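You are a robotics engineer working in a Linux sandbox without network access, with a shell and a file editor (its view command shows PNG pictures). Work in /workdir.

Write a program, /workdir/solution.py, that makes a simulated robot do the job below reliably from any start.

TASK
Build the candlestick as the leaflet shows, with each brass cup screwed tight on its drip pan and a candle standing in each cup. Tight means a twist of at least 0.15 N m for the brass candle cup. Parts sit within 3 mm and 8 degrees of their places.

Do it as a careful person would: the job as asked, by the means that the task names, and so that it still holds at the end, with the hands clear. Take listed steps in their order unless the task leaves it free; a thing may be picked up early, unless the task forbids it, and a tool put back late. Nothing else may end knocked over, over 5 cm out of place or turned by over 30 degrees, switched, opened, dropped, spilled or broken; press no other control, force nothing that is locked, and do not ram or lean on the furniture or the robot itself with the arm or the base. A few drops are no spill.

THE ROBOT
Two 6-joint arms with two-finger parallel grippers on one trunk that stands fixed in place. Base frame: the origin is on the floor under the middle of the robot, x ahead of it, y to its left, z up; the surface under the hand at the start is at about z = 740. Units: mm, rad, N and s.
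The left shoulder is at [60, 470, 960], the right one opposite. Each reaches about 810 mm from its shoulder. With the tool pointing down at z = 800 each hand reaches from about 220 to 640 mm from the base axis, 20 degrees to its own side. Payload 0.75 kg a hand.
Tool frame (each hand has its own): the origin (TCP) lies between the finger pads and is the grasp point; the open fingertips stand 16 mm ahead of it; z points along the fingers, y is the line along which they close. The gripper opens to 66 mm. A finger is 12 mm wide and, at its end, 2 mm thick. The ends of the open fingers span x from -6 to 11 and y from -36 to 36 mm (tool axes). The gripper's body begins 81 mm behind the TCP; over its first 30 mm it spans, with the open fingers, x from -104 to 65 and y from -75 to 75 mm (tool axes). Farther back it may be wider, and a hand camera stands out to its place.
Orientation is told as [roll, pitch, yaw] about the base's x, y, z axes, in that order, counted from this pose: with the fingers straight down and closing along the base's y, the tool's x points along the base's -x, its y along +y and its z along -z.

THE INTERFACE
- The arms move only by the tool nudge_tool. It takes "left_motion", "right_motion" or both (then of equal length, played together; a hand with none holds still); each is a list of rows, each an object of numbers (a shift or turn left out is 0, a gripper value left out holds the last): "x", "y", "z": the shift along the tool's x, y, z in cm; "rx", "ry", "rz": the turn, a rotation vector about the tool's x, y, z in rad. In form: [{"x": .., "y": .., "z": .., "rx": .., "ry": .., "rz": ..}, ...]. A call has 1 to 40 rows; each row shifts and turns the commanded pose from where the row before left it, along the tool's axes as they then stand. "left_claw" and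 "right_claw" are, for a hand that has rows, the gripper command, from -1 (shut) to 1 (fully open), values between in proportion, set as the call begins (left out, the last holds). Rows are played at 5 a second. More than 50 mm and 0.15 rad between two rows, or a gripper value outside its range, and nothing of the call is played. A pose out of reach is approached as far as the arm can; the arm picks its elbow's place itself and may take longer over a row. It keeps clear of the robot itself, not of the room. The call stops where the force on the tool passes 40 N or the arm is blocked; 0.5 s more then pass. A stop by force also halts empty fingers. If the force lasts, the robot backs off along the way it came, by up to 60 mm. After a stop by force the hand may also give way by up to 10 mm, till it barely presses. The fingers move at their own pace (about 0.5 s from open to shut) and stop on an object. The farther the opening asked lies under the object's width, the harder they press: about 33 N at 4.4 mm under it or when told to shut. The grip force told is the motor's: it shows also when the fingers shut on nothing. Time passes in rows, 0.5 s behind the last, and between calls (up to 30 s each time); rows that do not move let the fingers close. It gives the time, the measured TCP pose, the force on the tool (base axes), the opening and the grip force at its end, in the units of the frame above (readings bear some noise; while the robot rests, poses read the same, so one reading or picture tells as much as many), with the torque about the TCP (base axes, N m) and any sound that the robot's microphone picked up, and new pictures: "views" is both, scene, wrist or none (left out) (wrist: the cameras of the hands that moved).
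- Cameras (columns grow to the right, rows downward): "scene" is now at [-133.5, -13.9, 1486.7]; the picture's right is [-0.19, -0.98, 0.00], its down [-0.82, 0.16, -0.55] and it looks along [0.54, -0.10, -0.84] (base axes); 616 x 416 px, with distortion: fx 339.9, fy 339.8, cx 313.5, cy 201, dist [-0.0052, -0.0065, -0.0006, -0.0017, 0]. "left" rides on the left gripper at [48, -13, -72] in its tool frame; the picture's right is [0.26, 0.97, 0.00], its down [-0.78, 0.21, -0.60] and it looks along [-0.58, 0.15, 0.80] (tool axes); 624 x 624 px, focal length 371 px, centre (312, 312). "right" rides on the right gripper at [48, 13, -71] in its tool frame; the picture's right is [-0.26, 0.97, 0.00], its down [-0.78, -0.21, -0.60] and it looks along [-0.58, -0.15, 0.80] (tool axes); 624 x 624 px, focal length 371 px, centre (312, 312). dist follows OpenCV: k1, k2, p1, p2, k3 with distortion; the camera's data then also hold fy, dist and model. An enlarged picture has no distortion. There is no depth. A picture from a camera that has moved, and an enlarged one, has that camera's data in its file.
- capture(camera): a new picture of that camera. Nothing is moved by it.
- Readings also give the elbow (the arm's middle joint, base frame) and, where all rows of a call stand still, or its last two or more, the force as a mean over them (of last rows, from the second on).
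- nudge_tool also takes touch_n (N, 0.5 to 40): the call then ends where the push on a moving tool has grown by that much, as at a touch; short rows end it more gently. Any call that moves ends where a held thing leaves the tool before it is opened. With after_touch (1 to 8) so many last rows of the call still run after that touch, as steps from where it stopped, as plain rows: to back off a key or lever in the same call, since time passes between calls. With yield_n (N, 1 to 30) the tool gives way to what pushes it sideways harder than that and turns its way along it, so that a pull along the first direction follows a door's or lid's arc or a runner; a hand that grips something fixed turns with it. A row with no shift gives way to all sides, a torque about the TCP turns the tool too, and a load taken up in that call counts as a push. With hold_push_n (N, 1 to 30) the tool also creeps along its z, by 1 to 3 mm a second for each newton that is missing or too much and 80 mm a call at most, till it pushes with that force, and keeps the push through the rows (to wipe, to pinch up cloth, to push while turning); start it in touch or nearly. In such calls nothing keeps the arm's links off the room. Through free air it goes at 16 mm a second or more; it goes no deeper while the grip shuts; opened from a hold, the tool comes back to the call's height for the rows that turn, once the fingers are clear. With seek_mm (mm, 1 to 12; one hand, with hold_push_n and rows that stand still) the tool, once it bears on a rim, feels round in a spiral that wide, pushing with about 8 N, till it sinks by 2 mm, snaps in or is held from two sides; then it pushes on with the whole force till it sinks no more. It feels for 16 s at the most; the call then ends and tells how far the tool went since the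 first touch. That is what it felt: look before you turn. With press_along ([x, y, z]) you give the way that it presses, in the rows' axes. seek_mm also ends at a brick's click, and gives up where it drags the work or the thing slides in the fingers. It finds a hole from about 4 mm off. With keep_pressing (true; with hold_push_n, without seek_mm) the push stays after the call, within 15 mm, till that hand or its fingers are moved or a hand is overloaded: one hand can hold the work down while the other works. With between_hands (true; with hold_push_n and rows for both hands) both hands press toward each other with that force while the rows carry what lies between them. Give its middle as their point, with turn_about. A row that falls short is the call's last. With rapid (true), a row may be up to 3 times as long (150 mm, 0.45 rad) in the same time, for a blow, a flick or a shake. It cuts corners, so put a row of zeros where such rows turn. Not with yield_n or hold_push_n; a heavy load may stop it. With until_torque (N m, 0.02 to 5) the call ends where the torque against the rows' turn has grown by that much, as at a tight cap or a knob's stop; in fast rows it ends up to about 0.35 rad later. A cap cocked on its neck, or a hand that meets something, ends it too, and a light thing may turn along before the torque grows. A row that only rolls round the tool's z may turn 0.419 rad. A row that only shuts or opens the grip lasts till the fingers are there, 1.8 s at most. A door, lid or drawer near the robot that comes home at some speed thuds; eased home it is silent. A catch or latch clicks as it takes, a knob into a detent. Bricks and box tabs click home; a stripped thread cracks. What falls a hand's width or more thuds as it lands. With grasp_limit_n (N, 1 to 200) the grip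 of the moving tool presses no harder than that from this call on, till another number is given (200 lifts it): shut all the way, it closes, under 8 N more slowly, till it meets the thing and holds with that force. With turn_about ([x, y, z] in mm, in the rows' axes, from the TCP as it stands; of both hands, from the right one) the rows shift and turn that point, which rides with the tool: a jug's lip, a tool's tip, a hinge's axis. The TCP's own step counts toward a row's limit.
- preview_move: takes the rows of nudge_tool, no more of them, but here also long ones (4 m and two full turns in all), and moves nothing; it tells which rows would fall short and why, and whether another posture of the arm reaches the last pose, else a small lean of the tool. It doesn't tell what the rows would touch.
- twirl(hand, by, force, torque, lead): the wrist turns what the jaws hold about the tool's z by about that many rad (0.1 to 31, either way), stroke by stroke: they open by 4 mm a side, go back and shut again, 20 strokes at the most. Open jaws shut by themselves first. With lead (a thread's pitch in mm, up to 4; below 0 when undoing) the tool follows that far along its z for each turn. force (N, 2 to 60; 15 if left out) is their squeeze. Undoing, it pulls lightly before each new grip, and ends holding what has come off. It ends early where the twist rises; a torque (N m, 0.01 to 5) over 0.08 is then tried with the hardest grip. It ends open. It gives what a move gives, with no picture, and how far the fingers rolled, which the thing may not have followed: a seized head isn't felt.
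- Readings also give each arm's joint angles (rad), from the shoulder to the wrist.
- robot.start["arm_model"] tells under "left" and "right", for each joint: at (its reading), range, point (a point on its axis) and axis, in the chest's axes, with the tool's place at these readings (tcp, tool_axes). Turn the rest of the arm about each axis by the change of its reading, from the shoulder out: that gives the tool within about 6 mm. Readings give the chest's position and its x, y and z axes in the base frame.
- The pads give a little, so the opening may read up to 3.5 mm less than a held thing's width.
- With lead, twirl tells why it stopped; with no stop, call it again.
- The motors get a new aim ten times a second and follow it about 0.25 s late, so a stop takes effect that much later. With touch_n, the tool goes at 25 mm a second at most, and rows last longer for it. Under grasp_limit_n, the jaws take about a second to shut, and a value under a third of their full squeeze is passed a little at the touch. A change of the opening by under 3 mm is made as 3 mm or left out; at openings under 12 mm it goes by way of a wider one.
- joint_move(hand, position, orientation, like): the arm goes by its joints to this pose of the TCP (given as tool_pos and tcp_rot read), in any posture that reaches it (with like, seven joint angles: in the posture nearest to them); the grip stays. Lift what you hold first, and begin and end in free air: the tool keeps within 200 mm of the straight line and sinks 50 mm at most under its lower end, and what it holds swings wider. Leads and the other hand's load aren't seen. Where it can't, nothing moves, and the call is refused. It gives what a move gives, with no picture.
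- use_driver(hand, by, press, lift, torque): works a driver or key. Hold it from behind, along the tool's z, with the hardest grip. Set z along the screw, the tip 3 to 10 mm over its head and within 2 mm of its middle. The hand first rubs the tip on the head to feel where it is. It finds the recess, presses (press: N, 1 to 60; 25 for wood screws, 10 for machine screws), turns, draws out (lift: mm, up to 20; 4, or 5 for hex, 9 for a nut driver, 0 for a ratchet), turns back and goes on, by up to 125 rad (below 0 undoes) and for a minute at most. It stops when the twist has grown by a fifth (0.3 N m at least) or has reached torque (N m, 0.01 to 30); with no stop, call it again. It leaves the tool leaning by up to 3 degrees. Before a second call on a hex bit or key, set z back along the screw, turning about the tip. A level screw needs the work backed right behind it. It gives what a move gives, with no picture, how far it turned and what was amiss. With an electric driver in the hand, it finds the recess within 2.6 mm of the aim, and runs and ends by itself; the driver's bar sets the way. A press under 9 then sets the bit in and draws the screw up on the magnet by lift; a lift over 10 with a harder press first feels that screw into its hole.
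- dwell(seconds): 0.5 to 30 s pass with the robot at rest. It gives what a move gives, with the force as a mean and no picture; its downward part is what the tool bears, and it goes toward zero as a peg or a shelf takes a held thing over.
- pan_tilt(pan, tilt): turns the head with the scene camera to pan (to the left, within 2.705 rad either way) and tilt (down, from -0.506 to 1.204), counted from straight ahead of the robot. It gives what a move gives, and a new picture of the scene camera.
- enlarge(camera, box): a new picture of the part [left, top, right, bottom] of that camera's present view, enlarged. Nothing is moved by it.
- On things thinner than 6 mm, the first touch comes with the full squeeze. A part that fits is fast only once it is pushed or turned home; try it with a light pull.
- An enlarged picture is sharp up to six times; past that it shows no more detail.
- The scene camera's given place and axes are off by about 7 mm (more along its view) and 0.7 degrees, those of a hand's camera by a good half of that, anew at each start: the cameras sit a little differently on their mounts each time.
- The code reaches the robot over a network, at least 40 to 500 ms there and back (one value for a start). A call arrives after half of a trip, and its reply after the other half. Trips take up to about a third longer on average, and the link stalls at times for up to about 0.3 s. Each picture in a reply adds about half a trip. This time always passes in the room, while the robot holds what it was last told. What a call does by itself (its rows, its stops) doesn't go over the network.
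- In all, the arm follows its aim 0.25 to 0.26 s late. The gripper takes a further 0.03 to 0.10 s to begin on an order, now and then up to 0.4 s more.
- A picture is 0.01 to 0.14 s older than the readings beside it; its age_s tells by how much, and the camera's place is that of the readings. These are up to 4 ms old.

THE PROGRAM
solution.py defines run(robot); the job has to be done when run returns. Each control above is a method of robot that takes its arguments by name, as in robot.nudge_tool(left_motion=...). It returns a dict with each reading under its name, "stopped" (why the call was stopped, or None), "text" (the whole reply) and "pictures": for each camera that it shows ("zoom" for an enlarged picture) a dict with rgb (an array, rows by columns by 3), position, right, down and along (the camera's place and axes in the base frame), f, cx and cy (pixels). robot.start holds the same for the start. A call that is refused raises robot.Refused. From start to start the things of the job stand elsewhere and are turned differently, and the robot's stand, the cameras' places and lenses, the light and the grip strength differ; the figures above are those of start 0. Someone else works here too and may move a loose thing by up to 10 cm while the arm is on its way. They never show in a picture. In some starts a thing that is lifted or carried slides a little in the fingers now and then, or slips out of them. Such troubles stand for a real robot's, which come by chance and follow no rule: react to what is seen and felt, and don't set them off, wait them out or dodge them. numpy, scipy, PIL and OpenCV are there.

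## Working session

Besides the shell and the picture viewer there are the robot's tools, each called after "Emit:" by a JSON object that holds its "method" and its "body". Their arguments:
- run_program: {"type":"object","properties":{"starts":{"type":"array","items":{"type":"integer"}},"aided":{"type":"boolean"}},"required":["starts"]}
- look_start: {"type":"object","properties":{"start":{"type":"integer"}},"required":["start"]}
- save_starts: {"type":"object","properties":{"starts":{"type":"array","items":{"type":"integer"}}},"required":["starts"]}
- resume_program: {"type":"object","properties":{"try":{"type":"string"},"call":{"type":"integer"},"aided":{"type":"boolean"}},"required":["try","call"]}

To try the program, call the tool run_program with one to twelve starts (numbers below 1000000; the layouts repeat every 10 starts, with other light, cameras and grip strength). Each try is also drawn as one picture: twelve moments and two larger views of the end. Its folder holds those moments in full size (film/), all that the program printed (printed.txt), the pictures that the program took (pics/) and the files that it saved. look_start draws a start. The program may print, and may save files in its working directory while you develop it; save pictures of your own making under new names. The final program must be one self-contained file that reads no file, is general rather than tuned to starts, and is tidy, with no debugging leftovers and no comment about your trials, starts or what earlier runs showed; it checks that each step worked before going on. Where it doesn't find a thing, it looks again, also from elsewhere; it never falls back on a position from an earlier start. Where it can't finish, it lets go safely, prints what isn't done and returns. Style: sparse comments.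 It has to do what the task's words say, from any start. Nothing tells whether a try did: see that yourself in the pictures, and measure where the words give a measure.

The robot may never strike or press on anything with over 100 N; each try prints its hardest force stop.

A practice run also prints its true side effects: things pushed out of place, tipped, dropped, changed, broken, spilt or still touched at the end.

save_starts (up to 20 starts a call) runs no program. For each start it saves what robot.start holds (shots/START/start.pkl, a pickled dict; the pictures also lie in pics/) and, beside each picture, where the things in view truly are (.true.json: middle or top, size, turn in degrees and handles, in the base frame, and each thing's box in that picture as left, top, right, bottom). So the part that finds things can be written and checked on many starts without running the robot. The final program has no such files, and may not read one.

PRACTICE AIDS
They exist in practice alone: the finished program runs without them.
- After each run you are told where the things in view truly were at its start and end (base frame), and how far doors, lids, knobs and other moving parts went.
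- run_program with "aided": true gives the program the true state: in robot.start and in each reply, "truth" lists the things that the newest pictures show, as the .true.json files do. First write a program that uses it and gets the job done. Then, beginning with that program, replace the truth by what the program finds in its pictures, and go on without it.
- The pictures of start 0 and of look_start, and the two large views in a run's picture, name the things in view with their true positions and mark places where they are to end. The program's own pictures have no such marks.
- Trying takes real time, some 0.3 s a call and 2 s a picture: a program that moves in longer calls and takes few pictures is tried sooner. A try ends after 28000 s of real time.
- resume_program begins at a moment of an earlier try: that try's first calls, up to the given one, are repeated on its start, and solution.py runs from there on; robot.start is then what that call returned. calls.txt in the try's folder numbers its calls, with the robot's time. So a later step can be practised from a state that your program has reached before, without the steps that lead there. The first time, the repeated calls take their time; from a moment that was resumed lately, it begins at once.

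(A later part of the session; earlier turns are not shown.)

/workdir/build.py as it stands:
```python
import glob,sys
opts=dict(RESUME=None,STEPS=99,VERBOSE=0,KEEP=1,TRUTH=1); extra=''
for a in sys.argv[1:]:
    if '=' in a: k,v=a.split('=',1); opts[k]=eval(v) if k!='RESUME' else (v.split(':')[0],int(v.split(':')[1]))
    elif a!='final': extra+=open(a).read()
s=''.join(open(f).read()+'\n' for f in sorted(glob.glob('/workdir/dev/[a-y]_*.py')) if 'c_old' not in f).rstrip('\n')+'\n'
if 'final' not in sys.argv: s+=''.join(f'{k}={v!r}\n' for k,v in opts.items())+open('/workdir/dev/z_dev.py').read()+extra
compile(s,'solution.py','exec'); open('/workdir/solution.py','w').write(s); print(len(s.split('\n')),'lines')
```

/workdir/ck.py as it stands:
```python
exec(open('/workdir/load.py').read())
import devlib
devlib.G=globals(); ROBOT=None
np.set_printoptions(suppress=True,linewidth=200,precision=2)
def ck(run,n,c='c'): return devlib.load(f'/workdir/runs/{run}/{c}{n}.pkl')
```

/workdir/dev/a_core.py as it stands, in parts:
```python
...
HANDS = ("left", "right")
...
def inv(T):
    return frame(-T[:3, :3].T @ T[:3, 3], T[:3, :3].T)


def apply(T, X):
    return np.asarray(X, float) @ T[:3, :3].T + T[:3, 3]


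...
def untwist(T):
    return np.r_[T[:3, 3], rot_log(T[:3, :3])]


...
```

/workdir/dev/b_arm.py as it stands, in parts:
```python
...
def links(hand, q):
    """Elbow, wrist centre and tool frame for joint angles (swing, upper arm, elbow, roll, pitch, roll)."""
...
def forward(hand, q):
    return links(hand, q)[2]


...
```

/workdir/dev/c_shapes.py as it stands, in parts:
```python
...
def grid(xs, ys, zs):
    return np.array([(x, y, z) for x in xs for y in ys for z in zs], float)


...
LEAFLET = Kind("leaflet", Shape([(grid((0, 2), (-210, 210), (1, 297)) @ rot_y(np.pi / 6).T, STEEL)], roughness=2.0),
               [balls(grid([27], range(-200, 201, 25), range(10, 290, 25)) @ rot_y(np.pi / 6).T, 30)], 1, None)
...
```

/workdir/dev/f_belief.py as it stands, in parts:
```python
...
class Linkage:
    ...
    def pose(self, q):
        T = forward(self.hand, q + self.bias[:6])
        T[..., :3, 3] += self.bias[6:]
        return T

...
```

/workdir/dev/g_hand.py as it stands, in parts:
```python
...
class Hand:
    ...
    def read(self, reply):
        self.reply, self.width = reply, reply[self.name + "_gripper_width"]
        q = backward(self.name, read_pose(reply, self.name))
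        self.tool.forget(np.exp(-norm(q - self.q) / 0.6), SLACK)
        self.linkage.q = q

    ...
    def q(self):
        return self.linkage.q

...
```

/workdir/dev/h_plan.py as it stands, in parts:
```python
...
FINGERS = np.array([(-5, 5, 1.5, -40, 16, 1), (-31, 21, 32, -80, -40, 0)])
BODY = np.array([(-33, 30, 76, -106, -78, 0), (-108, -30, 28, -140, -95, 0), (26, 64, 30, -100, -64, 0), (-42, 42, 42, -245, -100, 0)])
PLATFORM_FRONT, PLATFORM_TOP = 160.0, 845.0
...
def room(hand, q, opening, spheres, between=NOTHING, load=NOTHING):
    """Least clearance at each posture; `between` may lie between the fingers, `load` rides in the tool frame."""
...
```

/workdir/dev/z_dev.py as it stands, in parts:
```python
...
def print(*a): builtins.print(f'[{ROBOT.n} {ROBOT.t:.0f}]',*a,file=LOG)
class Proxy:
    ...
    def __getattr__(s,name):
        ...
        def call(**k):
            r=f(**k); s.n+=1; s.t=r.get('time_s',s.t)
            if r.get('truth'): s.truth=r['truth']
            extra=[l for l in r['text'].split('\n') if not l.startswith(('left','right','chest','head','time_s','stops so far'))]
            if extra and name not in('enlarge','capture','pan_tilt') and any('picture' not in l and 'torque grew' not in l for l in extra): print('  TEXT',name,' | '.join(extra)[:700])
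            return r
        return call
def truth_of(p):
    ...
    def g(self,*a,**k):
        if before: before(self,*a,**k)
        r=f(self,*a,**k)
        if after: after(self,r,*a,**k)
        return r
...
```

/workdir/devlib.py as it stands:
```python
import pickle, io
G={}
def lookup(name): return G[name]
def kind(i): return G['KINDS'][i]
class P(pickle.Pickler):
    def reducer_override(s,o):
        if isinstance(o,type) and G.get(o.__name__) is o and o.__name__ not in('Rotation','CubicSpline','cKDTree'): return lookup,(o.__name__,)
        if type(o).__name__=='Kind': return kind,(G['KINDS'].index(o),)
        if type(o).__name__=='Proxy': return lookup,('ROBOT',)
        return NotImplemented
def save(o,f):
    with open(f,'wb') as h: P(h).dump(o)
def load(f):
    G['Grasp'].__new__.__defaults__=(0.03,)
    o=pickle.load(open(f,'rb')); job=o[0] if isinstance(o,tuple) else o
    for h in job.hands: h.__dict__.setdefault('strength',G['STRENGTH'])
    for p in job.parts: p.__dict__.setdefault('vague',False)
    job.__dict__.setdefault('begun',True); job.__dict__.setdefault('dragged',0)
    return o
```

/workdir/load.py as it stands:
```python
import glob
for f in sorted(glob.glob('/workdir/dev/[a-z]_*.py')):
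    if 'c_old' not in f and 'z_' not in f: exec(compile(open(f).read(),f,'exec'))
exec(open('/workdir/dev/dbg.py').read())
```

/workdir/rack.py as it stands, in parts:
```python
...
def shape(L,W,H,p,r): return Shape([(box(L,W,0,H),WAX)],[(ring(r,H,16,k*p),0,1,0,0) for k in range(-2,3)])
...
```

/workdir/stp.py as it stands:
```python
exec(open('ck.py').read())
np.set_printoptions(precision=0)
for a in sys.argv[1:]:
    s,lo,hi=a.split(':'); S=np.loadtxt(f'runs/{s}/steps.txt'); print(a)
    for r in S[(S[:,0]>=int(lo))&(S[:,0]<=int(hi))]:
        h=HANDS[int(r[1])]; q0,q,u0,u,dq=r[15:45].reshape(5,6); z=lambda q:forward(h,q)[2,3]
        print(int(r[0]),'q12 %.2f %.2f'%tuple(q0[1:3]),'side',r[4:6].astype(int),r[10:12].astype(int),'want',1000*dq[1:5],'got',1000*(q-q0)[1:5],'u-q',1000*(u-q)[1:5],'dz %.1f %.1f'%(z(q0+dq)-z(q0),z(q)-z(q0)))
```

```bash
cd /workdir; cat > x5.py <<'E'
exec(open('ck.py').read())
for n in (34,47,85,100,121,137,146,148,167,184,202,208):
    j=ck('031_start29',n)
    h=j.hands[1]
    print(n,'trim',1000*h.trim,'q',h.q,'T',h.T[:3,3])
j=ck('031_start29',47); h=j.hands[1]
e,w,T=links('right',h.q+h.linkage.bias[:6]); print('elbow',e,'wrist',w,'tool',T)
for p in j.parts:
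    if p.known and p.kind is not LEAFLET: print(p.kind.name,p.middle, 'gap', room(h,h.q[None],h.width,p.spheres))
E
python3 x5.py; sed -n '40,50p' runs/031_start29/calls.txt | cut -c1-200; tail -30 runs/031_start29/printed.txt | cut -c1-300
```

```text
34 trim [-0.11 13.37  6.56 10.64 -1.53 -7.33] q [ 0.66 -1.02  1.79 -0.04  0.8  -2.17] T [ 364.66 -248.68  814.57]
47 trim [  8.03  41.83 -21.13  -6.27  -4.24  40.95] q [ 1.43 -0.43  1.1  -1.34  0.91  1.98] T [298.07  76.76 785.23]
85 trim [ 10.76 103.33   2.63  59.09 -33.77 -74.46] q [-0.35 -0.81  1.88  0.92  1.36 -2.72] T [ 374.76 -422.77  824.93]
100 trim [  2.71  72.02  37.77  33.38 -97.86 -25.68] q [ 0.44 -1.04  1.87 -0.04  0.76 -1.2 ] T [ 381.54 -332.52  803.46]
121 trim [  9.44  81.78  12.21  33.94 -45.17   0.12] q [ 0.05 -0.82  1.71  0.72  1.25 -2.41] T [ 386.04 -332.26  813.23]
137 trim [  6.68  61.09  12.38 -13.21 -40.21   8.1 ] q [ 0.72 -0.71  1.53 -1.11  1.02 -1.13] T [ 499.89 -300.99  810.7 ]
146 trim [  1.2  104.07  -0.05  76.79   7.74 -81.9 ] q [ 0.04 -0.92  2.01  1.52  0.58  0.7 ] T [ 456.83 -352.82  788.89]
148 trim [   0.1   100.3    10.87  136.79    2.73 -141.9 ] q [ 0.04 -0.97  2.02  1.34  0.59  0.86] T [ 446.51 -353.43  801.61]
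167 trim [  -2.09   83.97   25.93   75.93  -45.57 -104.61] q [-0.17 -0.96  1.83  0.81  0.87  0.89] T [ 450.48 -426.18  820.89]
184 trim [   4.16   68.18   14.29  135.93  -34.38 -164.61] q [ 0.72 -0.68  1.42 -0.39  1.41 -1.38] T [ 379.24 -295.63  794.65]
202 trim [ 10.4   38.23  13.49  10.25 -48.21  15.39] q [ 1.17 -0.63  1.19 -0.67  1.32  1.96] T [350.36 -97.73 821.47]
208 trim [ -79.6    59.55  103.49  100.25 -138.21  -74.61] q [ 0.66 -0.6   0.21 -0.11  1.7  -0.  ] T [ 530.76 -137.9  1053.63]
elbow [ 103.65 -195.11 1086.91] wrist [140.25  35.43 898.48] tool [[ -0.54  -0.26   0.8  300.83]
 [ -0.14   0.97   0.22  79.93]
 [ -0.83   0.01  -0.55 787.87]
 [  0.     0.     0.     1.  ]]
foot [ 481.02 -107.97  818.71] gap [15.64]
ball [ 605.99 -161.8   760.  ] gap [15.64]
long arm [ 269.2  -146.88  768.51] gap [15.64]
spacer [ 364.17 -249.84  756.98] gap [15.64]
short arm [691.64 241.04 767.47] gap [15.64]
pan [414.1   41.58 745.43] gap [15.64]
pan [536.14   8.59 745.31] gap [15.64]
pan [472.69 187.47 745.39] gap [15.64]
pan [571.12 161.69 745.41] gap [15.64]
pan [309.87 238.2  745.4 ] gap [15.64]
cup [ 453.7  -342.88  753.33] gap [15.64]
cup [ 395.92 -356.85  753.3 ] gap [15.64]
cup [ 453.99 -437.29  753.32] gap [15.64]
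cup [ 450.12 -221.27  753.32] gap [15.64]
cup [308.25  79.64 773.97] gap [-14.]
candle [ 654.59 -345.7   779.45] gap [15.64]
candle [ 670.26 -474.74  779.45] gap [15.64]
candle [ 515.08 -361.59  779.43] gap [15.64]
candle [631.92  22.02 779.45] gap [15.64]
candle [ 281.48 -452.03  779.45] gap [15.64]
rack [ 584.32 -342.55  749.99] gap [15.64]
40 128.5 s nudge_tool
41 129.4 s nudge_tool
42 130.8 s nudge_tool
43 132.2 s nudge_tool
44 139.8 s nudge_tool
45 141.1 s nudge_tool
46 142.3 s nudge_tool
47 143.6 s nudge_tool
48 144.8 s nudge_tool
49 146.1 s nudge_tool
50 154.6 s nudge_tool
calls 269 cpu 59 undone 19
```

View /workdir/runs/031_start29/film.png

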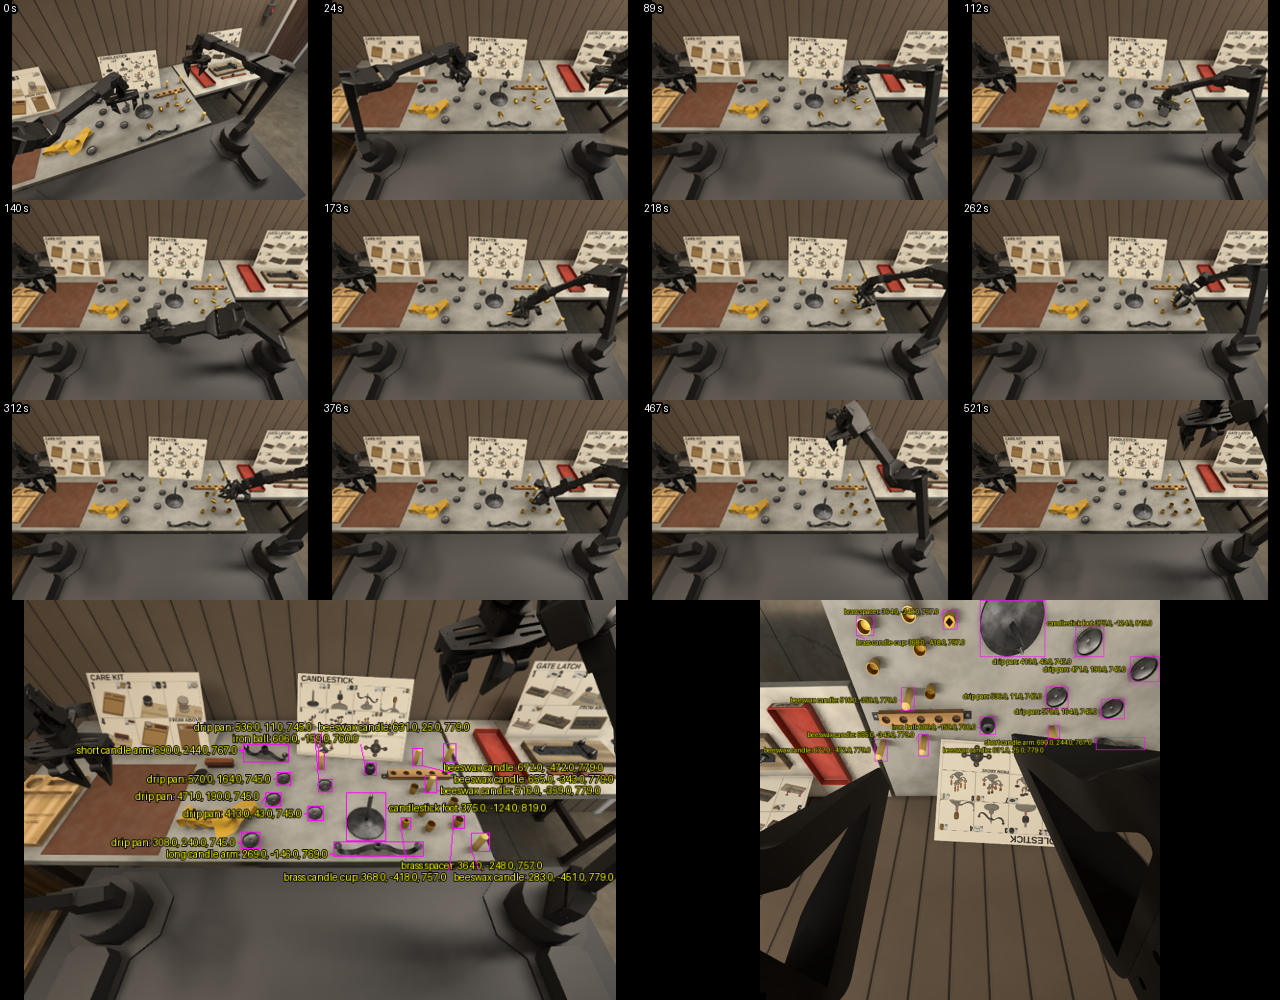

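```bash
cd /workdir; cat > x5.py <<'E'
exec(open('ck.py').read())
np.set_printoptions(precision=0)
M=np.loadtxt(f'runs/{sys.argv[1]}/moves.txt')
for i,r in enumerate(M):
    if not int(sys.argv[2])<=i<int(sys.argv[3]): continue
    h=HANDS[int(r[0])]; q0,q,u,g=r[15:39].reshape(4,6)
    d=untwist(inv(forward(h,q))@forward(h,u))
    print(i,h[0],int(r[1]),'q',np.round(100*q),'miss',1000*(g-q),'u-q',1000*(u-q),'cart',d[:3],1000*d[3:])
E
python3 x5.py 031_start29 8 42; python3 stp.py 031_start29:36:47 2>&1 | cut -c1-200
```

```text
8 r -1 q [  52. -108.  129.   36.  142. -180.] miss [-0. -5. -4.  2.  9.  3.] u-q [-7.  9. -8. 14.  5. -7.] cart [ 1. -2.  0.] [ -0. -14.   2.]
9 r -1 q [ 44. -82. 144.  -4.  96. 171.] miss [  7.  -2.   6.  -3. -10.   4.] u-q [  0.   7.  12.   6. -10.   2.] cart [ 1. -4.  6.] [11.  4.  5.]
10 r -1 q [ 45. -75. 146.  -5.  87. 173.] miss [-3.  1. -4.  2. -0. -6.] u-q [  2.   8.   8.   8. -10.  -4.] cart [ 2. -3.  5.] [ 7.  6. -2.]
11 r 3 q [ 45. -79. 145.  -4.  90. 172.] miss [-2. -2.  9.  1. -2. -2.] u-q [  3. -36.   2.   6.  -6.  -6.] cart [  3.   6. -16.] [-40.  10.  -5.]
12 r 3 q [  67.  -96.  181.   -6.   73. -214.] miss [-2. -2. -3.  5.  5.  3.] u-q [  1. -32.  14.  13.  -7.  -9.] cart [-1. -2. -9.] [25.  7.  1.]
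13 r 3 q [  66.  -92.  180.   -5.   70. -216.] miss [ 4.  0.  2. -3. -3. -5.] u-q [ -0.   5.   1.  15. -10. -14.] cart [-1. -2.  2.] [ 9. -6. -2.]
14 r -1 q [  66. -102.  179.   -4.   80. -217.] miss [ 1.  7. -0. -2.  4.  2.] u-q [  2. -22.  -7.  12.  -1.  -3.] cart [  2.  -6. -10.] [28. 10.  4.]
15 r -1 q [ 111.  -90.  183. -117.   45. -145.] miss [  6. -17.   3.  -4.  -4.  14.] u-q [  8.  -2.  11.   4. -10.   9.] cart [-6. -3. -1.] [ 9. -9.  2.]
16 r -1 q [ 111.  -90.  183. -121.   45. -140.] miss [  7.   3.  -0. -16. -10.  22.] u-q [ 15.   1.  11. -12. -20.  32.] cart [-7. -7. -2.] [23. -7.  4.]
17 r -1 q [ 111.  -83.  183. -134.   42. -126.] miss [  3.   8.  -1. -21.   6.  29.] u-q [ 18.   8.  -5. -33. -14.  61.] cart [ -3. -11.  -0.] [27.  6. 15.]
18 r 6 q [ 111.  -93.  184. -118.   44. -143.] miss [  1.  29.  -7. -41.  -3.  51.] u-q [ 16.   1.   3. -69. -12. 105.] cart [ 1. -9. -2.] [24. 23. 28.]
19 r 6 q [ 144.  -45.  115. -138.   91.  201.] miss [ -5.  -2. -26.  57.  10. -53.] u-q [ 12.  35. -38.  -6.  -7.  37.] cart [ 9. 12.  2.] [-20.  -3.  29.]
20 r 6 q [ 143.  -43.  111. -134.   91.  198.] miss [ -2.   8.   3.  25.  -1. -17.] u-q [  6.  43. -35.  -4.  -8.  38.] cart [13.  7.  6.] [-10.   4.  26.]
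21 r 6 q [ 143.  -48.  111. -130.   93.  191.] miss [  4.   2.  10. -16.  -7.  24.] u-q [ 10.  -3.  -9. -20. -10.  62.] cart [-5.  9. -6.] [-29. -17.  54.]
22 r 6 q [ 61. -91. 181.  94.  58. 131.] miss [   2.   25.   39.  174.  -25. -218.] u-q [   8.   70.   15.  154.  -40. -156.] cart [-10.  -6.  25.] [ 1. 21.  7.]
23 r 6 q [ 60. -85. 186. 103.  52. 121.] miss [   2.   17.  -18.  158.   16. -202.] u-q [   9.   87.    2.  168.  -24. -169.] cart [-11.  -7.  28.] [13. 18.  8.]
24 r -1 q [  60. -102.  184.   65.   65.  169.] miss [  -1.   59.   22.  156.  -49. -185.] u-q [   6.   32.   17.  123.  -59. -124.] cart [ 3.  0. 14.] [-16.  47. -11.]
25 r -1 q [  60. -102.  198.   97.   48.  134.] miss [  -5.   36.  -15.  198.    7. -222.] u-q [   8.   74.   18.  199.  -38. -198.] cart [-10.  -7.  24.] [ 5. 18. 10.]
26 r -1 q [ 60. -97. 196. 102.  48. 129.] miss [  -1.    9.    4.  191.    3. -218.] u-q [   7.   77.    6.  223.  -30. -224.] cart [-7. -3. 24.] [-3. 31.  4.]
27 r -1 q [ 60. -89. 197. 118.  43. 111.] miss [   2.   12.   -6.  168.   27. -196.] u-q [   8.   90.   -0.  229.   -8. -231.] cart [-10.  -7.  26.] [ 9. 24.  5.]
28 r 6 q [ 63. -96. 198.  98.  45. 147.] miss [  -5.   -7.   -6.  134.  -20. -161.] u-q [   9.   50.    9.  221.  -23. -220.] cart [ 1. -3. 16.] [-1. 45. -6.]
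29 r 6 q [ -31.  -74.  179.   84.  138. -267.] miss [ -16.   10.   -3. -102.  -11.   27.] u-q [ -8.  93.  -9.  19. -38. -69.] cart [26.  3. 16.] [  5. -18.   0.]
30 r 6 q [ -34.  -70.  183.   85.  132. -278.] miss [  1.  13. -19. -71.   3.  -1.] u-q [ -7. 106. -13.  16. -35. -69.] cart [26.  8. 19.] [ -6. -23.   6.]
31 r -1 q [ -35.  -81.  188.   92.  136. -272.] miss [ -2.  15. -11. -67. -30. -12.] u-q [ -6.  70.   4.  20. -33. -71.] cart [19.  5. 12.] [  6. -13.  -6.]
32 r -1 q [  33. -102.  186.   -1.   78.  156.] miss [-12. -30.  17. -32. -48.  57.] u-q [  1.  75.  21.  29. -86. -20.] cart [ 4. -3. 31.] [10. 19.  1.]
33 r -1 q [  32. -102.  188.   -4.   74.  160.] miss [  1.  -3.  10.   5. -26.  19.] u-q [ -2.  38.  31.  32. -94. -22.] cart [ 4. -1. 19.] [-25.  22.   3.]
34 r -1 q [ 32. -97. 190.  -4.  64. 161.] miss [  2.  10. -12.  -4.  -1.   6.] u-q [  5.  82.  19.  33. -95. -17.] cart [ 6. -6. 32.] [ 7. 20.  4.]
35 r 6 q [  32. -102.  189.   -4.   67.  163.] miss [-0. -6. 12.  2. -6.  1.] u-q [  4.  42.  15.  30. -96. -16.] cart [ 6.  4. 17.] [-37.  21.   3.]
36 r 6 q [  44. -100.  188.   -4.   71. -119.] miss [ -1.  -2.  -2.   0.   3. -11.] u-q [  4.  75.  13.  35. -93. -33.] cart [-6.  3. 29.] [ -4. -23. -10.]
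37 r 6 q [  44.  -96.  190.   -4.   66. -121.] miss [ -1.  11. -10.   3.  -7.   5.] u-q [   3.   86.   18.   38. -105.  -27.] cart [-5.  6. 33.] [ -7. -22.  -1.]
38 r -1 q [  44. -104.  187.   -4.   76. -120.] miss [ 1. -9. 21.  3. -7. -6.] u-q [  5.  39.  24.  31. -97. -23.] cart [-7. -0. 18.] [ 24. -32.  -5.]
39 r -1 q [ 73. -77. 164. -56. 124. -67.] miss [  9.  -8. -28. -23.  38.  57.] u-q [ 14.  65.  -4.   8. -64.  34.] cart [-24.   2.  17.] [  1. -20.  -4.]
40 r -1 q [ 74. -75. 161. -58. 126. -63.] miss [-3. -2. -0. -1.  5. 28.] u-q [ 11.  63.  -5.   7. -62.  35.] cart [-24.   3.  17.] [  0. -20.  -1.]
41 r -1 q [ 74. -70. 161. -59. 122. -57.] miss [ 0.  7. -8. -3.  1. -2.] u-q [  7.  70. -13.   4. -66.  33.] cart [-24.   2.  19.] [  1. -24.  -0.]
031_start29:36:47
38 q12 -0.83 1.83 side [1 0] [1 0] want [ 11.  -1. -22.  -2.] got [  3.  -1. -11.  -2.] u-q [ 16.  -5. -45. -15.] dz -3.6 -0.8
39 q12 -0.83 1.83 side [1 0] [1 0] want [ 10.  -1. -15.   1.] got [  5.   0. -12.  -1.] u-q [ 20.  -6. -48.  -8.] dz -3.5 -2.0
40 q12 -0.82 1.83 side [1 0] [1 0] want [ 12.  -1. -21.   0.] got [  9.  -1. -13.  -2.] u-q [ 23.  -7. -57.  -6.] dz -4.1 -3.4
41 q12 -0.82 1.83 side [1 0] [1 0] want [ 14.  -2. -29.  -1.] got [ 0. -1.  1.  0.] u-q [ 37.  -8. -87. -13.] dz -4.8 0.0
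46 q12 -0.43 1.11 side [1 0] [1 0] want [ 8. -3. -4. -1.] got [ 2. -3.  0.  1.] u-q [ 49. -34. -13. -11.] dz -3.5 -0.1
47 q12 -0.43 1.10 side [1 0] [1 0] want [ 8. -3. -4. -1.] got [-1.  1. -1. -1.] u-q [ 58. -38. -16. -11.] dz -3.5 0.1
```

```bash
cd /workdir; cat > x5.py <<'E'
exec(open('ck.py').read())
j=ck('031_start29',47); h=j.hands[1]
print(h.reply['text'])
print({k:v for k,v in h.reply.items() if k not in('text','pictures','truth')}.keys())
def plat(h,q,op=44):
    G=h.pose(q[None]); boxes=np.vstack([FINGERS+(0,0,op/2,0,0,0),BODY])
    out=[]
    for b in boxes[1:]:
        X=apply(G[0],grid(b[:2],(-b[2],b[2]),b[3:5])); g=np.maximum(X[:,0]-PLATFORM_FRONT,X[:,2]-PLATFORM_TOP); out.append((g.min().round(),X[g.argmin()].round()))
    return out
for q in ([1.11,-.82,1.83,-1.37,.42,-1.23],h.q):
    q=np.array(q); print(links('right',q)[1],h.pose(q)[:3,:].round(2),plat(h,q))
E
python3 x5.py; grep -n "PLATFORM" dev/*.py | cut -c1-120; grep -l "leant on" runs/0[23]*/log.txt
```

```text
time_s: 143.6
left_tool_pos: [277.5, 506.7, 1058.3]
left_tcp_rot: [0.009, 0.016, 0.152]
left_ft_force: [0.5, -0.9, -0.6]
left_wrist_torque: [-0.01, 0.04, -0.01]
left_gripper_width: 44.1
left_grip_force: 0.1
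left_joint angles: [-0.159, -0.447, 0.0, 2.012, -0.01, 1.593, -0.009]
left_elbow: [-14.9, 457.9, 1256.0]
right_tool_pos: [292.3, 89.4, 793.6]
right_tcp_rot: [-0.098, -1.016, 0.425]
right_ft_force: [-1.7, -10.3, 4.9]
right_wrist_torque: [-0.06, -0.14, -0.06]
right_gripper_width: 26.4
right_grip_force: 33.3
right_joint angles: [1.433, 0.949, 0.0, 1.297, -1.342, 0.908, 1.977]
right_elbow: [97.9, -193.8, 1086.3]
right joints allow a turn about the tool's z of: [1.047, 0.0]
the right wrist leant on something, up to 6 N
chest position: [-0.2, -0.2, 960.0]
chest axes: [[1.0, 0.0, 0.0], [0.0, 1.0, 0.0], [0.0, 0.0, 1.0]]
head pan, tilt: [-0.002, 0.881]
dict_keys(['stopped', 'time_s', 'left_tool_pos', 'left_tcp_rot', 'left_ft_force', 'left_wrist_torque', 'left_gripper_width', 'left_grip_force', 'left_joint angles', 'left_elbow', 'right_tool_pos', 'right_tcp_rot', 'right_ft_force', 'right_wrist_torque', 'right_gripper_width', 'right_grip_force', 'right_joint angles', 'right_elbow', "right joints allow a turn about the tool's z of", 'the right wrist leant on something, up to 6 N', 'chest position', 'chest axes', 'head pan, tilt'])
[ 223.75 -140.16  929.61] [[   0.78    0.32    0.53  338.97]
 [   0.27   -0.95    0.17 -111.38]
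 [   0.56    0.01   -0.83  766.65]] [(np.float64(95.0), array([255., -82., 815.])), (np.float64(72.0), array([232., -67., 835.])), (np.float64(11.0), array([ 171., -138.,  822.])), (np.float64(136.0), array([296., -93., 864.])), (np.float64(79.0), array([ 239., -100.,  826.]))]
[130.1   37.47 898.45] [[ -0.53  -0.26   0.8  298.07]
 [ -0.14   0.97   0.22  76.76]
 [ -0.83   0.01  -0.55 785.23]] [(np.float64(48.0), array([208., 108., 812.])), (np.float64(17.0), array([177., 122., 819.])), (np.float64(43.0), array([194.,  77., 888.])), (np.float64(16.0), array([176.,  75., 787.])), (np.float64(24.0), array([184.,  89., 806.]))]
dev/h_plan.py:7:PLATFORM_FRONT, PLATFORM_TOP = 160.0, 845.0
dev/h_plan.py:34:            np.maximum(X[:, 0] - PLATFORM_FRONT, X[:, 2] - PLATFORM_TOP).min(1)]
runs/031_start29/log.txt
```

```bash
cd /workdir; cat > x5.py <<'E'
exec(open('ck.py').read())
import glob
np.set_printoptions(precision=0)
def plat(h,q,op=44):
    G=forward(h,q); boxes=np.vstack([FINGERS+(0,0,op/2,0,0,0),BODY])
    out=[]
    for k,b in enumerate(boxes[1:]):
        X=apply(G,grid(b[:2],(-b[2],b[2]),b[3:5])); g=np.maximum(X[:,0]-PLATFORM_FRONT,X[:,2]-PLATFORM_TOP); out.append((g.min().round(),k,X[g.argmin()].round()))
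    return min(out,key=lambda o:o[0])
for d in sorted(glob.glob('runs/02[4-7]_*')+glob.glob('runs/031_*')):
    try: M=np.loadtxt(d+'/moves.txt')
    except Exception: continue
    if M.ndim<2 or M.shape[1]!=39: continue
    big=[]; near=[]
    for i,r in enumerate(M):
        h=HANDS[int(r[0])]; q0,q,u,g=r[15:39].reshape(4,6)
        p=plat(h,q)
        if p[0]<45: near.append((i,int(p[0]),p[1],int(1000*np.abs(g-q).max())))
        if np.abs(g-q).max()>0.045: big.append((i,int(1000*np.abs(g-q).max())))
    u=np.abs(M[:,27:33]-M[:,21:27]).max(0)
    print(d[5:],len(M),'maxlead',1000*u,'near',near[:8],'big',big[:6])
E
python3 x5.py | cut -c1-330
```

```text
027_start10 273 maxlead [35. 55. 58. 31. 32. 47.] near [(130, 38, 2, 9), (131, 38, 2, 8), (132, 38, 2, 8), (133, 12, 2, 14), (134, 16, 2, 11), (135, 16, 2, 12), (136, 15, 2, 10), (137, 16, 2, 6)] big [(42, 46)]
027_start11 387 maxlead [ 41.  67. 103.  38.  63.  36.] near [(34, 38, 1, 14), (35, 34, 1, 11), (36, 39, 1, 4), (38, 31, 1, 37), (39, 35, 1, 6), (40, 34, 1, 6), (41, 36, 1, 10), (42, 35, 1, 10)] big [(58, 52), (124, 50), (226, 59), (283, 46), (310, 113), (312, 49)]
027_start12 303 maxlead [27. 66. 93. 36. 52. 40.] near [(44, 32, 2, 8), (45, 35, 2, 10), (46, 38, 2, 6), (78, 29, 1, 6), (79, 29, 1, 5), (80, 29, 1, 6), (94, 44, 1, 8), (95, 43, 1, 7)] big [(277, 46), (280, 63), (293, 97), (297, 70), (300, 67)]
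027_start13 81 maxlead [24. 53. 22. 73. 24. 79.] near [(27, 42, 1, 18), (28, 43, 1, 3), (72, 42, 3, 22)] big [(80, 83)]
027_start14 353 maxlead [35. 81. 72. 31. 42. 46.] near [(147, 44, 0, 19), (149, 36, 0, 5), (150, 39, 0, 16), (151, 44, 0, 16)] big [(343, 74), (347, 85), (348, 50), (350, 73), (351, 60)]
027_start15 285 maxlead [28. 60. 37. 38. 28. 39.] near [] big [(43, 49), (240, 55), (247, 47)]
027_start16 260 maxlead [23. 83. 90. 37. 51. 36.] near [(41, 36, 1, 10), (42, 35, 1, 6), (43, 36, 1, 9), (45, 36, 1, 23), (46, 41, 1, 13), (47, 43, 1, 10), (48, 40, 1, 5), (49, 26, 1, 16)] big [(221, 57), (241, 72), (245, 67), (250, 70), (257, 45)]
027_start17 318 maxlead [33. 66. 70. 30. 40. 43.] near [(43, 39, 1, 3), (44, 33, 4, 6), (45, 41, 1, 19)] big [(177, 51), (264, 56), (267, 56), (269, 56), (275, 55), (280, 46)]
027_start18 323 maxlead [27. 74. 57. 38. 28. 43.] near [(33, 26, 1, 4), (34, 26, 1, 9), (35, 29, 1, 12), (111, 17, 3, 18), (165, 44, 0, 18), (167, 41, 0, 16), (168, 34, 0, 25), (169, 40, 0, 14)] big [(317, 58)]
027_start19 350 maxlead [ 30. 107.  65.  40.  38.  48.] near [(24, 7, 2, 33), (25, 5, 2, 17), (26, 7, 2, 23), (27, 4, 2, 12), (130, 30, 1, 7), (131, 38, 1, 8)] big [(73, 67), (195, 45), (243, 49), (249, 52), (262, 45), (330, 55)]
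031_start20 256 maxlead [34. 56. 38. 39. 25. 60.] near [(50, 28, 1, 7), (51, 29, 1, 6), (52, 29, 1, 9), (68, 11, 2, 34)] big [(155, 49), (170, 45)]
031_start21 331 maxlead [37. 57. 49. 55. 34. 46.] near [(40, 41, 3, 11), (41, 42, 3, 14), (42, 41, 1, 14), (76, 31, 1, 8), (77, 30, 1, 6), (78, 30, 1, 8), (82, 41, 1, 4), (83, 42, 1, 4)] big [(157, 54)]
031_start22 324 maxlead [37. 57. 57. 30. 37. 32.] near [(43, 35, 2, 18), (44, 34, 2, 7), (45, 35, 2, 11), (103, 23, 3, 10), (257, 43, 0, 6)] big [(288, 47), (293, 48)]
031_start23 333 maxlead [29. 73. 72. 48. 49. 57.] near [(32, 37, 1, 28), (33, 41, 1, 5), (34, 42, 1, 26), (35, 42, 1, 3), (85, 2, 2, 9)] big [(137, 52), (153, 66), (154, 67), (298, 45), (307, 59), (316, 56)]
031_start24 332 maxlead [44. 82. 85. 32. 46. 52.] near [(94, 40, 1, 9), (95, 39, 1, 5), (96, 41, 1, 11)] big [(265, 64), (273, 55), (278, 58), (313, 52), (322, 92), (326, 77)]
031_start25 306 maxlead [36. 74. 42. 35. 24. 42.] near [(78, 37, 2, 12), (79, 37, 2, 5), (80, 35, 2, 13)] big [(50, 51)]
031_start26 149 maxlead [ 19.  64. 121.  34.  65.  35.] near [(26, 39, 1, 8), (27, 36, 1, 13), (28, 35, 1, 13), (44, 32, 1, 11), (45, 23, 1, 6), (46, 23, 1, 21), (47, 23, 1, 16), (63, 37, 3, 14)] big [(107, 117)]
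031_start27 294 maxlead [32. 52. 66. 58. 24. 50.] near [(43, 35, 1, 3), (44, 31, 4, 3), (45, 34, 1, 8), (169, 37, 3, 44), (170, 39, 3, 20), (171, 39, 3, 10), (172, 40, 3, 6)] big [(130, 56), (173, 51), (177, 52), (227, 55), (251, 47), (253, 48)]
031_start28 357 maxlead [39. 58. 52. 37. 26. 40.] near [(34, 28, 1, 6), (35, 28, 1, 9), (36, 31, 1, 6), (94, 26, 3, 13)] big [(271, 49)]
031_start29 110 maxlead [1988. 1570. 2163. 3534. 2178. 3388.] near [(15, 7, 2, 17), (16, 7, 2, 22), (17, 4, 2, 29), (18, 10, 2, 50), (19, 1, 1, 57), (20, 6, 1, 24), (21, 10, 1, 24)] big [(18, 50), (19, 57), (22, 217), (23, 201), (24, 184), (25, 222)]/workdir/x5.py:11: UserWarning: loadtxt: input contained no data: "runs/024_start3/moves.txt"
  try: M=np.loadtxt(d+'/moves.txt')
/workdir/x5.py:11: UserWarning: loadtxt: input contained no data: "runs/025_start3/moves.txt"
  try: M=np.loadtxt(d+'/moves.txt')
/workdir/x5.py:11: UserWarning: loadtxt: input contained no data: "runs/026_start6/moves.txt"
  try: M=np.loadtxt(d+'/moves.txt')
```

```bash
cd /workdir; python3 - <<'E'
import re
s=open('dev/z_dev.py').read()
old=s[s.index("            extra=[l for l in"):s.index("            return r\n        return call")]
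new='''            usual=('_tool_pos','_tcp_rot','_ft_force','_wrist_torque','_gripper_width','_grip_force','_joint angles','_elbow','chest ','head pan','time_s','stops so far','joints allow a turn','picture','torque grew')
            extra=[l for l in r['text'].split('\\n') if l and not any(u in l.split(':')[0] or u in('picture','torque grew') and u in l for u in usual)]
            if extra and name not in('enlarge','capture','pan_tilt'): print('  TEXT',name,' | '.join(extra)[:500])
'''
open('dev/z_dev.py','w').write(s.replace(old,new))
E
python3 build.py RESUME=031_start29:34 STEPS=2 VERBOSE=1
```

```text
2633 lines
```

Emit:
{"method": "resume_program", "body": {"try": "031_start29", "call": 34, "aided": true}}

```text
start 29: the program ran to its end; ended at 201 s after 46 calls; force stops 0; side effects: light candle on the floor; picture: runs/032_start29/film.png
truly, at the start (base frame, mm): candlestick foot middle [481.0, -106.0, 819.0], turned -93.0 degrees; iron ball middle [606.0, -159.0, 760.0], turned 160.0 degrees; long candle arm middle [269.0, -146.0, 769.0], turned -90.0 degrees; brass spacer middle [469.0, -278.0, 757.0], turned 170.0 degrees; short candle arm middle [690.0, 244.0, 767.0], turned -106.0 degrees; drip pan middle [413.0, 43.0, 745.0], turned 8.0 degrees; beeswax candle middle [631.0, 25.0, 779.0], turned -37.0 degrees; drip pan middle [308.0, 240.0, 745.0], turned 17.0 degrees; beeswax candle middle [283.0, -451.0, 779.0], turned -32.0 degrees; drip pan middle [536.0, 11.0, 745.0], turned -94.0 degrees; beeswax candle middle [672.0, -472.0, 779.0], turned -22.0 degrees; drip pan middle [471.0, 190.0, 745.0], turned 69.0 degrees; beeswax candle middle [655.0, -343.0, 779.0], turned 175.0 degrees; drip pan middle [570.0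, 164.0, 745.0], turned 13.0 degrees; beeswax candle middle [516.0, -359.0, 779.0], turned 78.0 degrees; brass candle cup middle [348.0, -104.0, 753.0], turned -71.0 degrees
truly, at the end (base frame, mm): candlestick foot middle [463.0, -72.0, 819.0], turned -94.0 degrees; iron ball middle [606.0, -159.0, 760.0], turned 160.0 degrees; long candle arm middle [269.0, -146.0, 769.0], turned -90.0 degrees; brass spacer middle [364.0, -248.0, 757.0], turned 44.0 degrees; short candle arm middle [690.0, 244.0, 767.0], turned -106.0 degrees; drip pan middle [413.0, 43.0, 745.0], turned 8.0 degrees; beeswax candle middle [631.0, 25.0, 779.0], turned -37.0 degrees; drip pan middle [308.0, 240.0, 745.0], turned 17.0 degrees; drip pan middle [536.0, 11.0, 745.0], turned -94.0 degrees; beeswax candle middle [672.0, -472.0, 779.0], turned -22.0 degrees; drip pan middle [471.0, 190.0, 745.0], turned 69.0 degrees; beeswax candle middle [655.0, -343.0, 779.0], turned 175.0 degrees; drip pan middle [570.0, 164.0, 745.0], turned 13.0 degrees; beeswax candle middle [516.0, -359.0, 779.0], turned 78.0 degrees; brass candle cup middle [291.0, -469.0, 753.0], turned 136.0 degrees; brass candle cup middle [455.0, -434.0, 753.0], turned 31.0 degrees
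calls 80 cpu 2 undone 20
```

```bash
cd /workdir; cut -c1-230 runs/032_start29/log.txt | head -70
```

```text
[34 119] STEP cpu 1 wall 89 rss 106
[34 119] PICK right cup rest 1 [ 348.  -105.6  753.3] open 43.5 tilt 34 q [ 1.1 -0.8  1.8 -1.4  0.4 -1.2]
[35 122]   TEXT nudge_tool left_mean force: [0.62, 0.02, -0.03] | right_mean force: [0.35, 1.68, 2.79]
[35 122]     mv r [ 338.3 -112.7  794.9] miss [ 1.1 -3.7 -7. ] F [0.7 1.6 3. ] w 44.5 
[35 122]   look r cup1.00/79 d[-0.5  1.4  0.3] r[ 0.1 -0.1 -0.1] e[-0.1 -1.3  0.3] lon0.92
[36 123]     mv r [ 338.9 -108.7  794.2] miss [1.7 0.2 0.6] F [-2.9 -4.4  3.8] w 44.5 
[37 125]     mv r [ 336.8 -109.2  770.6] miss [-0.4 -0.3  1.6] F [-3.4 -6.7  2.9] w 44.5 
[40 128]   TEXT nudge_tool right hand out of reach, approached as far as the arm can: row 1 (row 1: the arm would meet the robot's body; short by 3.0 mm and 0.017 rad)
[40 128]   sink False -0.4,-0.3,10.6 0.7,1.8,9.9 0.7,1.6,9.1 0.7,1.6,9.0 Fz 3.9
[41 130]   TEXT nudge_tool left_mean force: [0.7, 0.17, 0.03] | right_mean force: [-0.76, -2.37, 3.87]
[41 130]   grip 0 -> 26.2 32.4
[42 131]     mv r [ 337.  -104.3  806.3] miss [-1.   2.5  7.6] F [ 3.3  6.6 -7.2] w 26.4 
[42 131] DOWN [307.  74. 740.] rest 0
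[43 138]   TEXT nudge_tool right hand out of reach, approached as far as the arm can: row 33 (row 33: the arm would meet the robot's body; short by 35.0 mm and 0.0 rad)
[43 138]     mv r [287.2  68.1 826.4] miss [-5.5 -1.9 35.3] F [ 0.3 -8.9  1.9] w 26.4 
[43 138]   look r cup0.98/59 d[-0.8  0.4 -0.7] r[ 1.1  1.6 -0.7] e[ 0.5 -0.9  1.1]t1 pan0.87 foo0.05! pan0.84 pan0.88 pan0.83
[44 140]     mv r [295.1  72.1 803.2] miss [ 2.7  1.1 27.8] F [ -0.9 -11.4   3. ] w 26.4 
[50 147]   TEXT nudge_tool the right wrist leant on something, up to 7 N
[50 147]   sink False 3.0,2.0,36.7 3.1,2.4,35.2 2.9,1.9,31.9 2.8,1.5,28.6 3.4,1.3,26.7 3.4,1.3,23.7 3.6,1.7,23.1 Fz 3.8
[50 147] Trying again: something lies where the cup was to go.
[50 147] STEP cpu 1 wall 119 rss 134
[50 147] RECOVER right cup
[51 149]   TEXT nudge_tool left_mean force: [0.49, 0.23, 0.04] | right_mean force: [-1.75, -4.91, 3.93] | the right wrist leant on something, up to 7 N
[51 149]   grip 0 -> 26.4 33.2
[52 150]   TEXT nudge_tool the right wrist leant on something, up to 7 N
[52 150]     mv r [296.1  78.6 828. ] miss [ 0.2  6.2 21. ] F [ 0.7  7.5 -7. ] w 26.4 
[52 150] DOWN [ 378.2 -106.   753.3] rest 1
[53 158]   TEXT nudge_tool left_mean force: [0.44, -0.08, 0.08] | right_mean force: [0.52, 2.54, 2.51]
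[53 158]     mv r [ 356.6 -105.1  808.3] miss [ 5.7  1.  15.7] F [1.  2.1 2.4] w 26.4 
[53 158]   look r cup0.98/56 d[ 0.1 -0.1  0.5] r[ 0.1 -0.4 -0.2] e[ 0.2 -1.8  0.4] lon0.84 pan0.62
[54 159]     mv r [ 348.1 -113.7  776.4] miss [-2.7 -7.6  0.4] F [-0.3  2.7  1.9] w 26.4 
[56 162]   sink True -2.6,-7.6,7.7 -4.8,-9.6,2.3 -5.2,-10.0,0.7 Fz 2.0
[57 163]   TEXT nudge_tool left_mean force: [0.48, 0.11, 0.2] | right_mean force: [0.29, 0.78, 2.15]
[57 163]   grip 42.5 -> 42.4 0.2
[58 165]   TEXT nudge_tool left_mean force: [0.05, 0.16, 0.15] | right_mean force: [0.31, -1.69, -4.97]
[58 165]     mv r [ 346.2 -109.8  866.2] miss [-0.1  5.5 55.4] F [-1.2 -1.3 -4.3] w 42.4 
[58 165]   look r cup0.97/75 d[-0.4  0.6 -0.3] r[ 0.   0.  -0.4] e[ 0.5 -1.9  0.3] lon0.95 foo0.00! spa0.97 cup1.00 pan0.91 pan0.63
[58 165] PICK right cup rest 1 [ 355.5 -115.9  753.3] open 43.5 tilt 34 q [ 1.1 -0.7  1.7 -1.1  0.6 -1.2]
[59 167]   TEXT nudge_tool left_mean force: [0.55, -0.06, 0.04] | right_mean force: [0.5, 1.63, 3.36]
[59 167]     mv r [ 338.2 -123.3  836.3] miss [-5.4 -7.  34.6] F [0.5 1.  3.5] w 42.4 
[59 167]   look r cup0.91/67 d[ 0.1  0.2 -0.1] r[0.  0.  0.1] e[ 0.5 -1.9  0.3] lon0.89 spa0.96 cup1.00 pan0.73
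[60 168]     mv r [ 342.2 -113.   821.2] miss [-2.3  2.5 27.7] F [-3.1 -5.3  2.4] w 42.4 
[61 170]     mv r [ 344.  -110.8  786.4] miss [-0.5  4.7 17.6] F [-4.5 -6.4  4.9] w 42.4 
[70 181]   sink True -0.4,5.3,26.5 1.8,2.7,23.6 -0.4,1.8,20.1 -0.6,1.0,17.7 1.0,-0.8,14.7 -0.5,-1.1,11.3 -1.1,-0.3,9.9 0.3,-0.6,8.1 0.2,-1.2,3.1 -0.6,-0.6,-1.5 Fz 2.6
[71 182]   TEXT nudge_tool left_mean force: [0.08, -0.08, 0.12] | right_mean force: [-0.78, -0.71, 2.42]
[71 182]   grip 0 -> 25.8 33.5
[72 184]     mv r [ 345.6 -113.3  801.7] miss [ 2.   3.7 13.7] F [-0.7 -1.  -7.4] w 25.6 
[72 184] DOWN [ 361. -430.  740.] rest 0
[73 191]   TEXT nudge_tool left_mean force: [0.34, -0.14, 0.14] | right_mean force: [2.22, -1.73, 2.29]
[73 191]     mv r [ 340.6 -445.5  800.6] miss [-19.1 -10.6  12.6] F [ 1.4 -1.9  2.9] w 25.6 
[73 191]   look r cup0.93/53 d[ 0.7 -1.6  0.4] r[ 0.4 -0.6  0.3] e[-0.8 -2.7  0.8]t11 can0.99 cup0.82 cup0.97 lon0.00! spa0.00! cup0.00! foo0.00!
[74 193]     mv r [ 332.  -442.4  775.1] miss [-29.4  -9.7   5.1] F [-2.1  0.6  2.6] w 25.6 
[77 196]   sink False -29.9,-9.6,7.0 -30.8,-9.4,3.3 -30.5,-9.5,2.9 -30.0,-9.2,2.5 Fz 19.1
[79 199]   TEXT nudge_tool left_mean force: [0.01, 0.03, 0.06] | right_mean force: [1.8, 0.71, 4.12]
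[79 199]   grip 42.5 -> 42.6 0.1
[80 201]   TEXT nudge_tool left_mean force: [-0.02, -0.08, -0.1] | right_mean force: [-1.33, 1.13, -5.05] | heard: thud
[80 201]     mv r [ 307.  -470.3  833.7] miss [ -5.9 -15.9  24.5] F [-1.9  0.9 -5.7] w 42.6 
[80 201]   look r cup0.05!/7 d[ 0.1 -0.1 -0.2] r[-0.1 -0.  -0. ] e[26.4 22.2  4.2] can0.02! cup0.76 cup0.00! lon0.73 spa0.81! cup0.00! foo0.25!
[80 201]   adopt: unknown []
[80 201] STEP cpu 2 wall 176 rss 140
```

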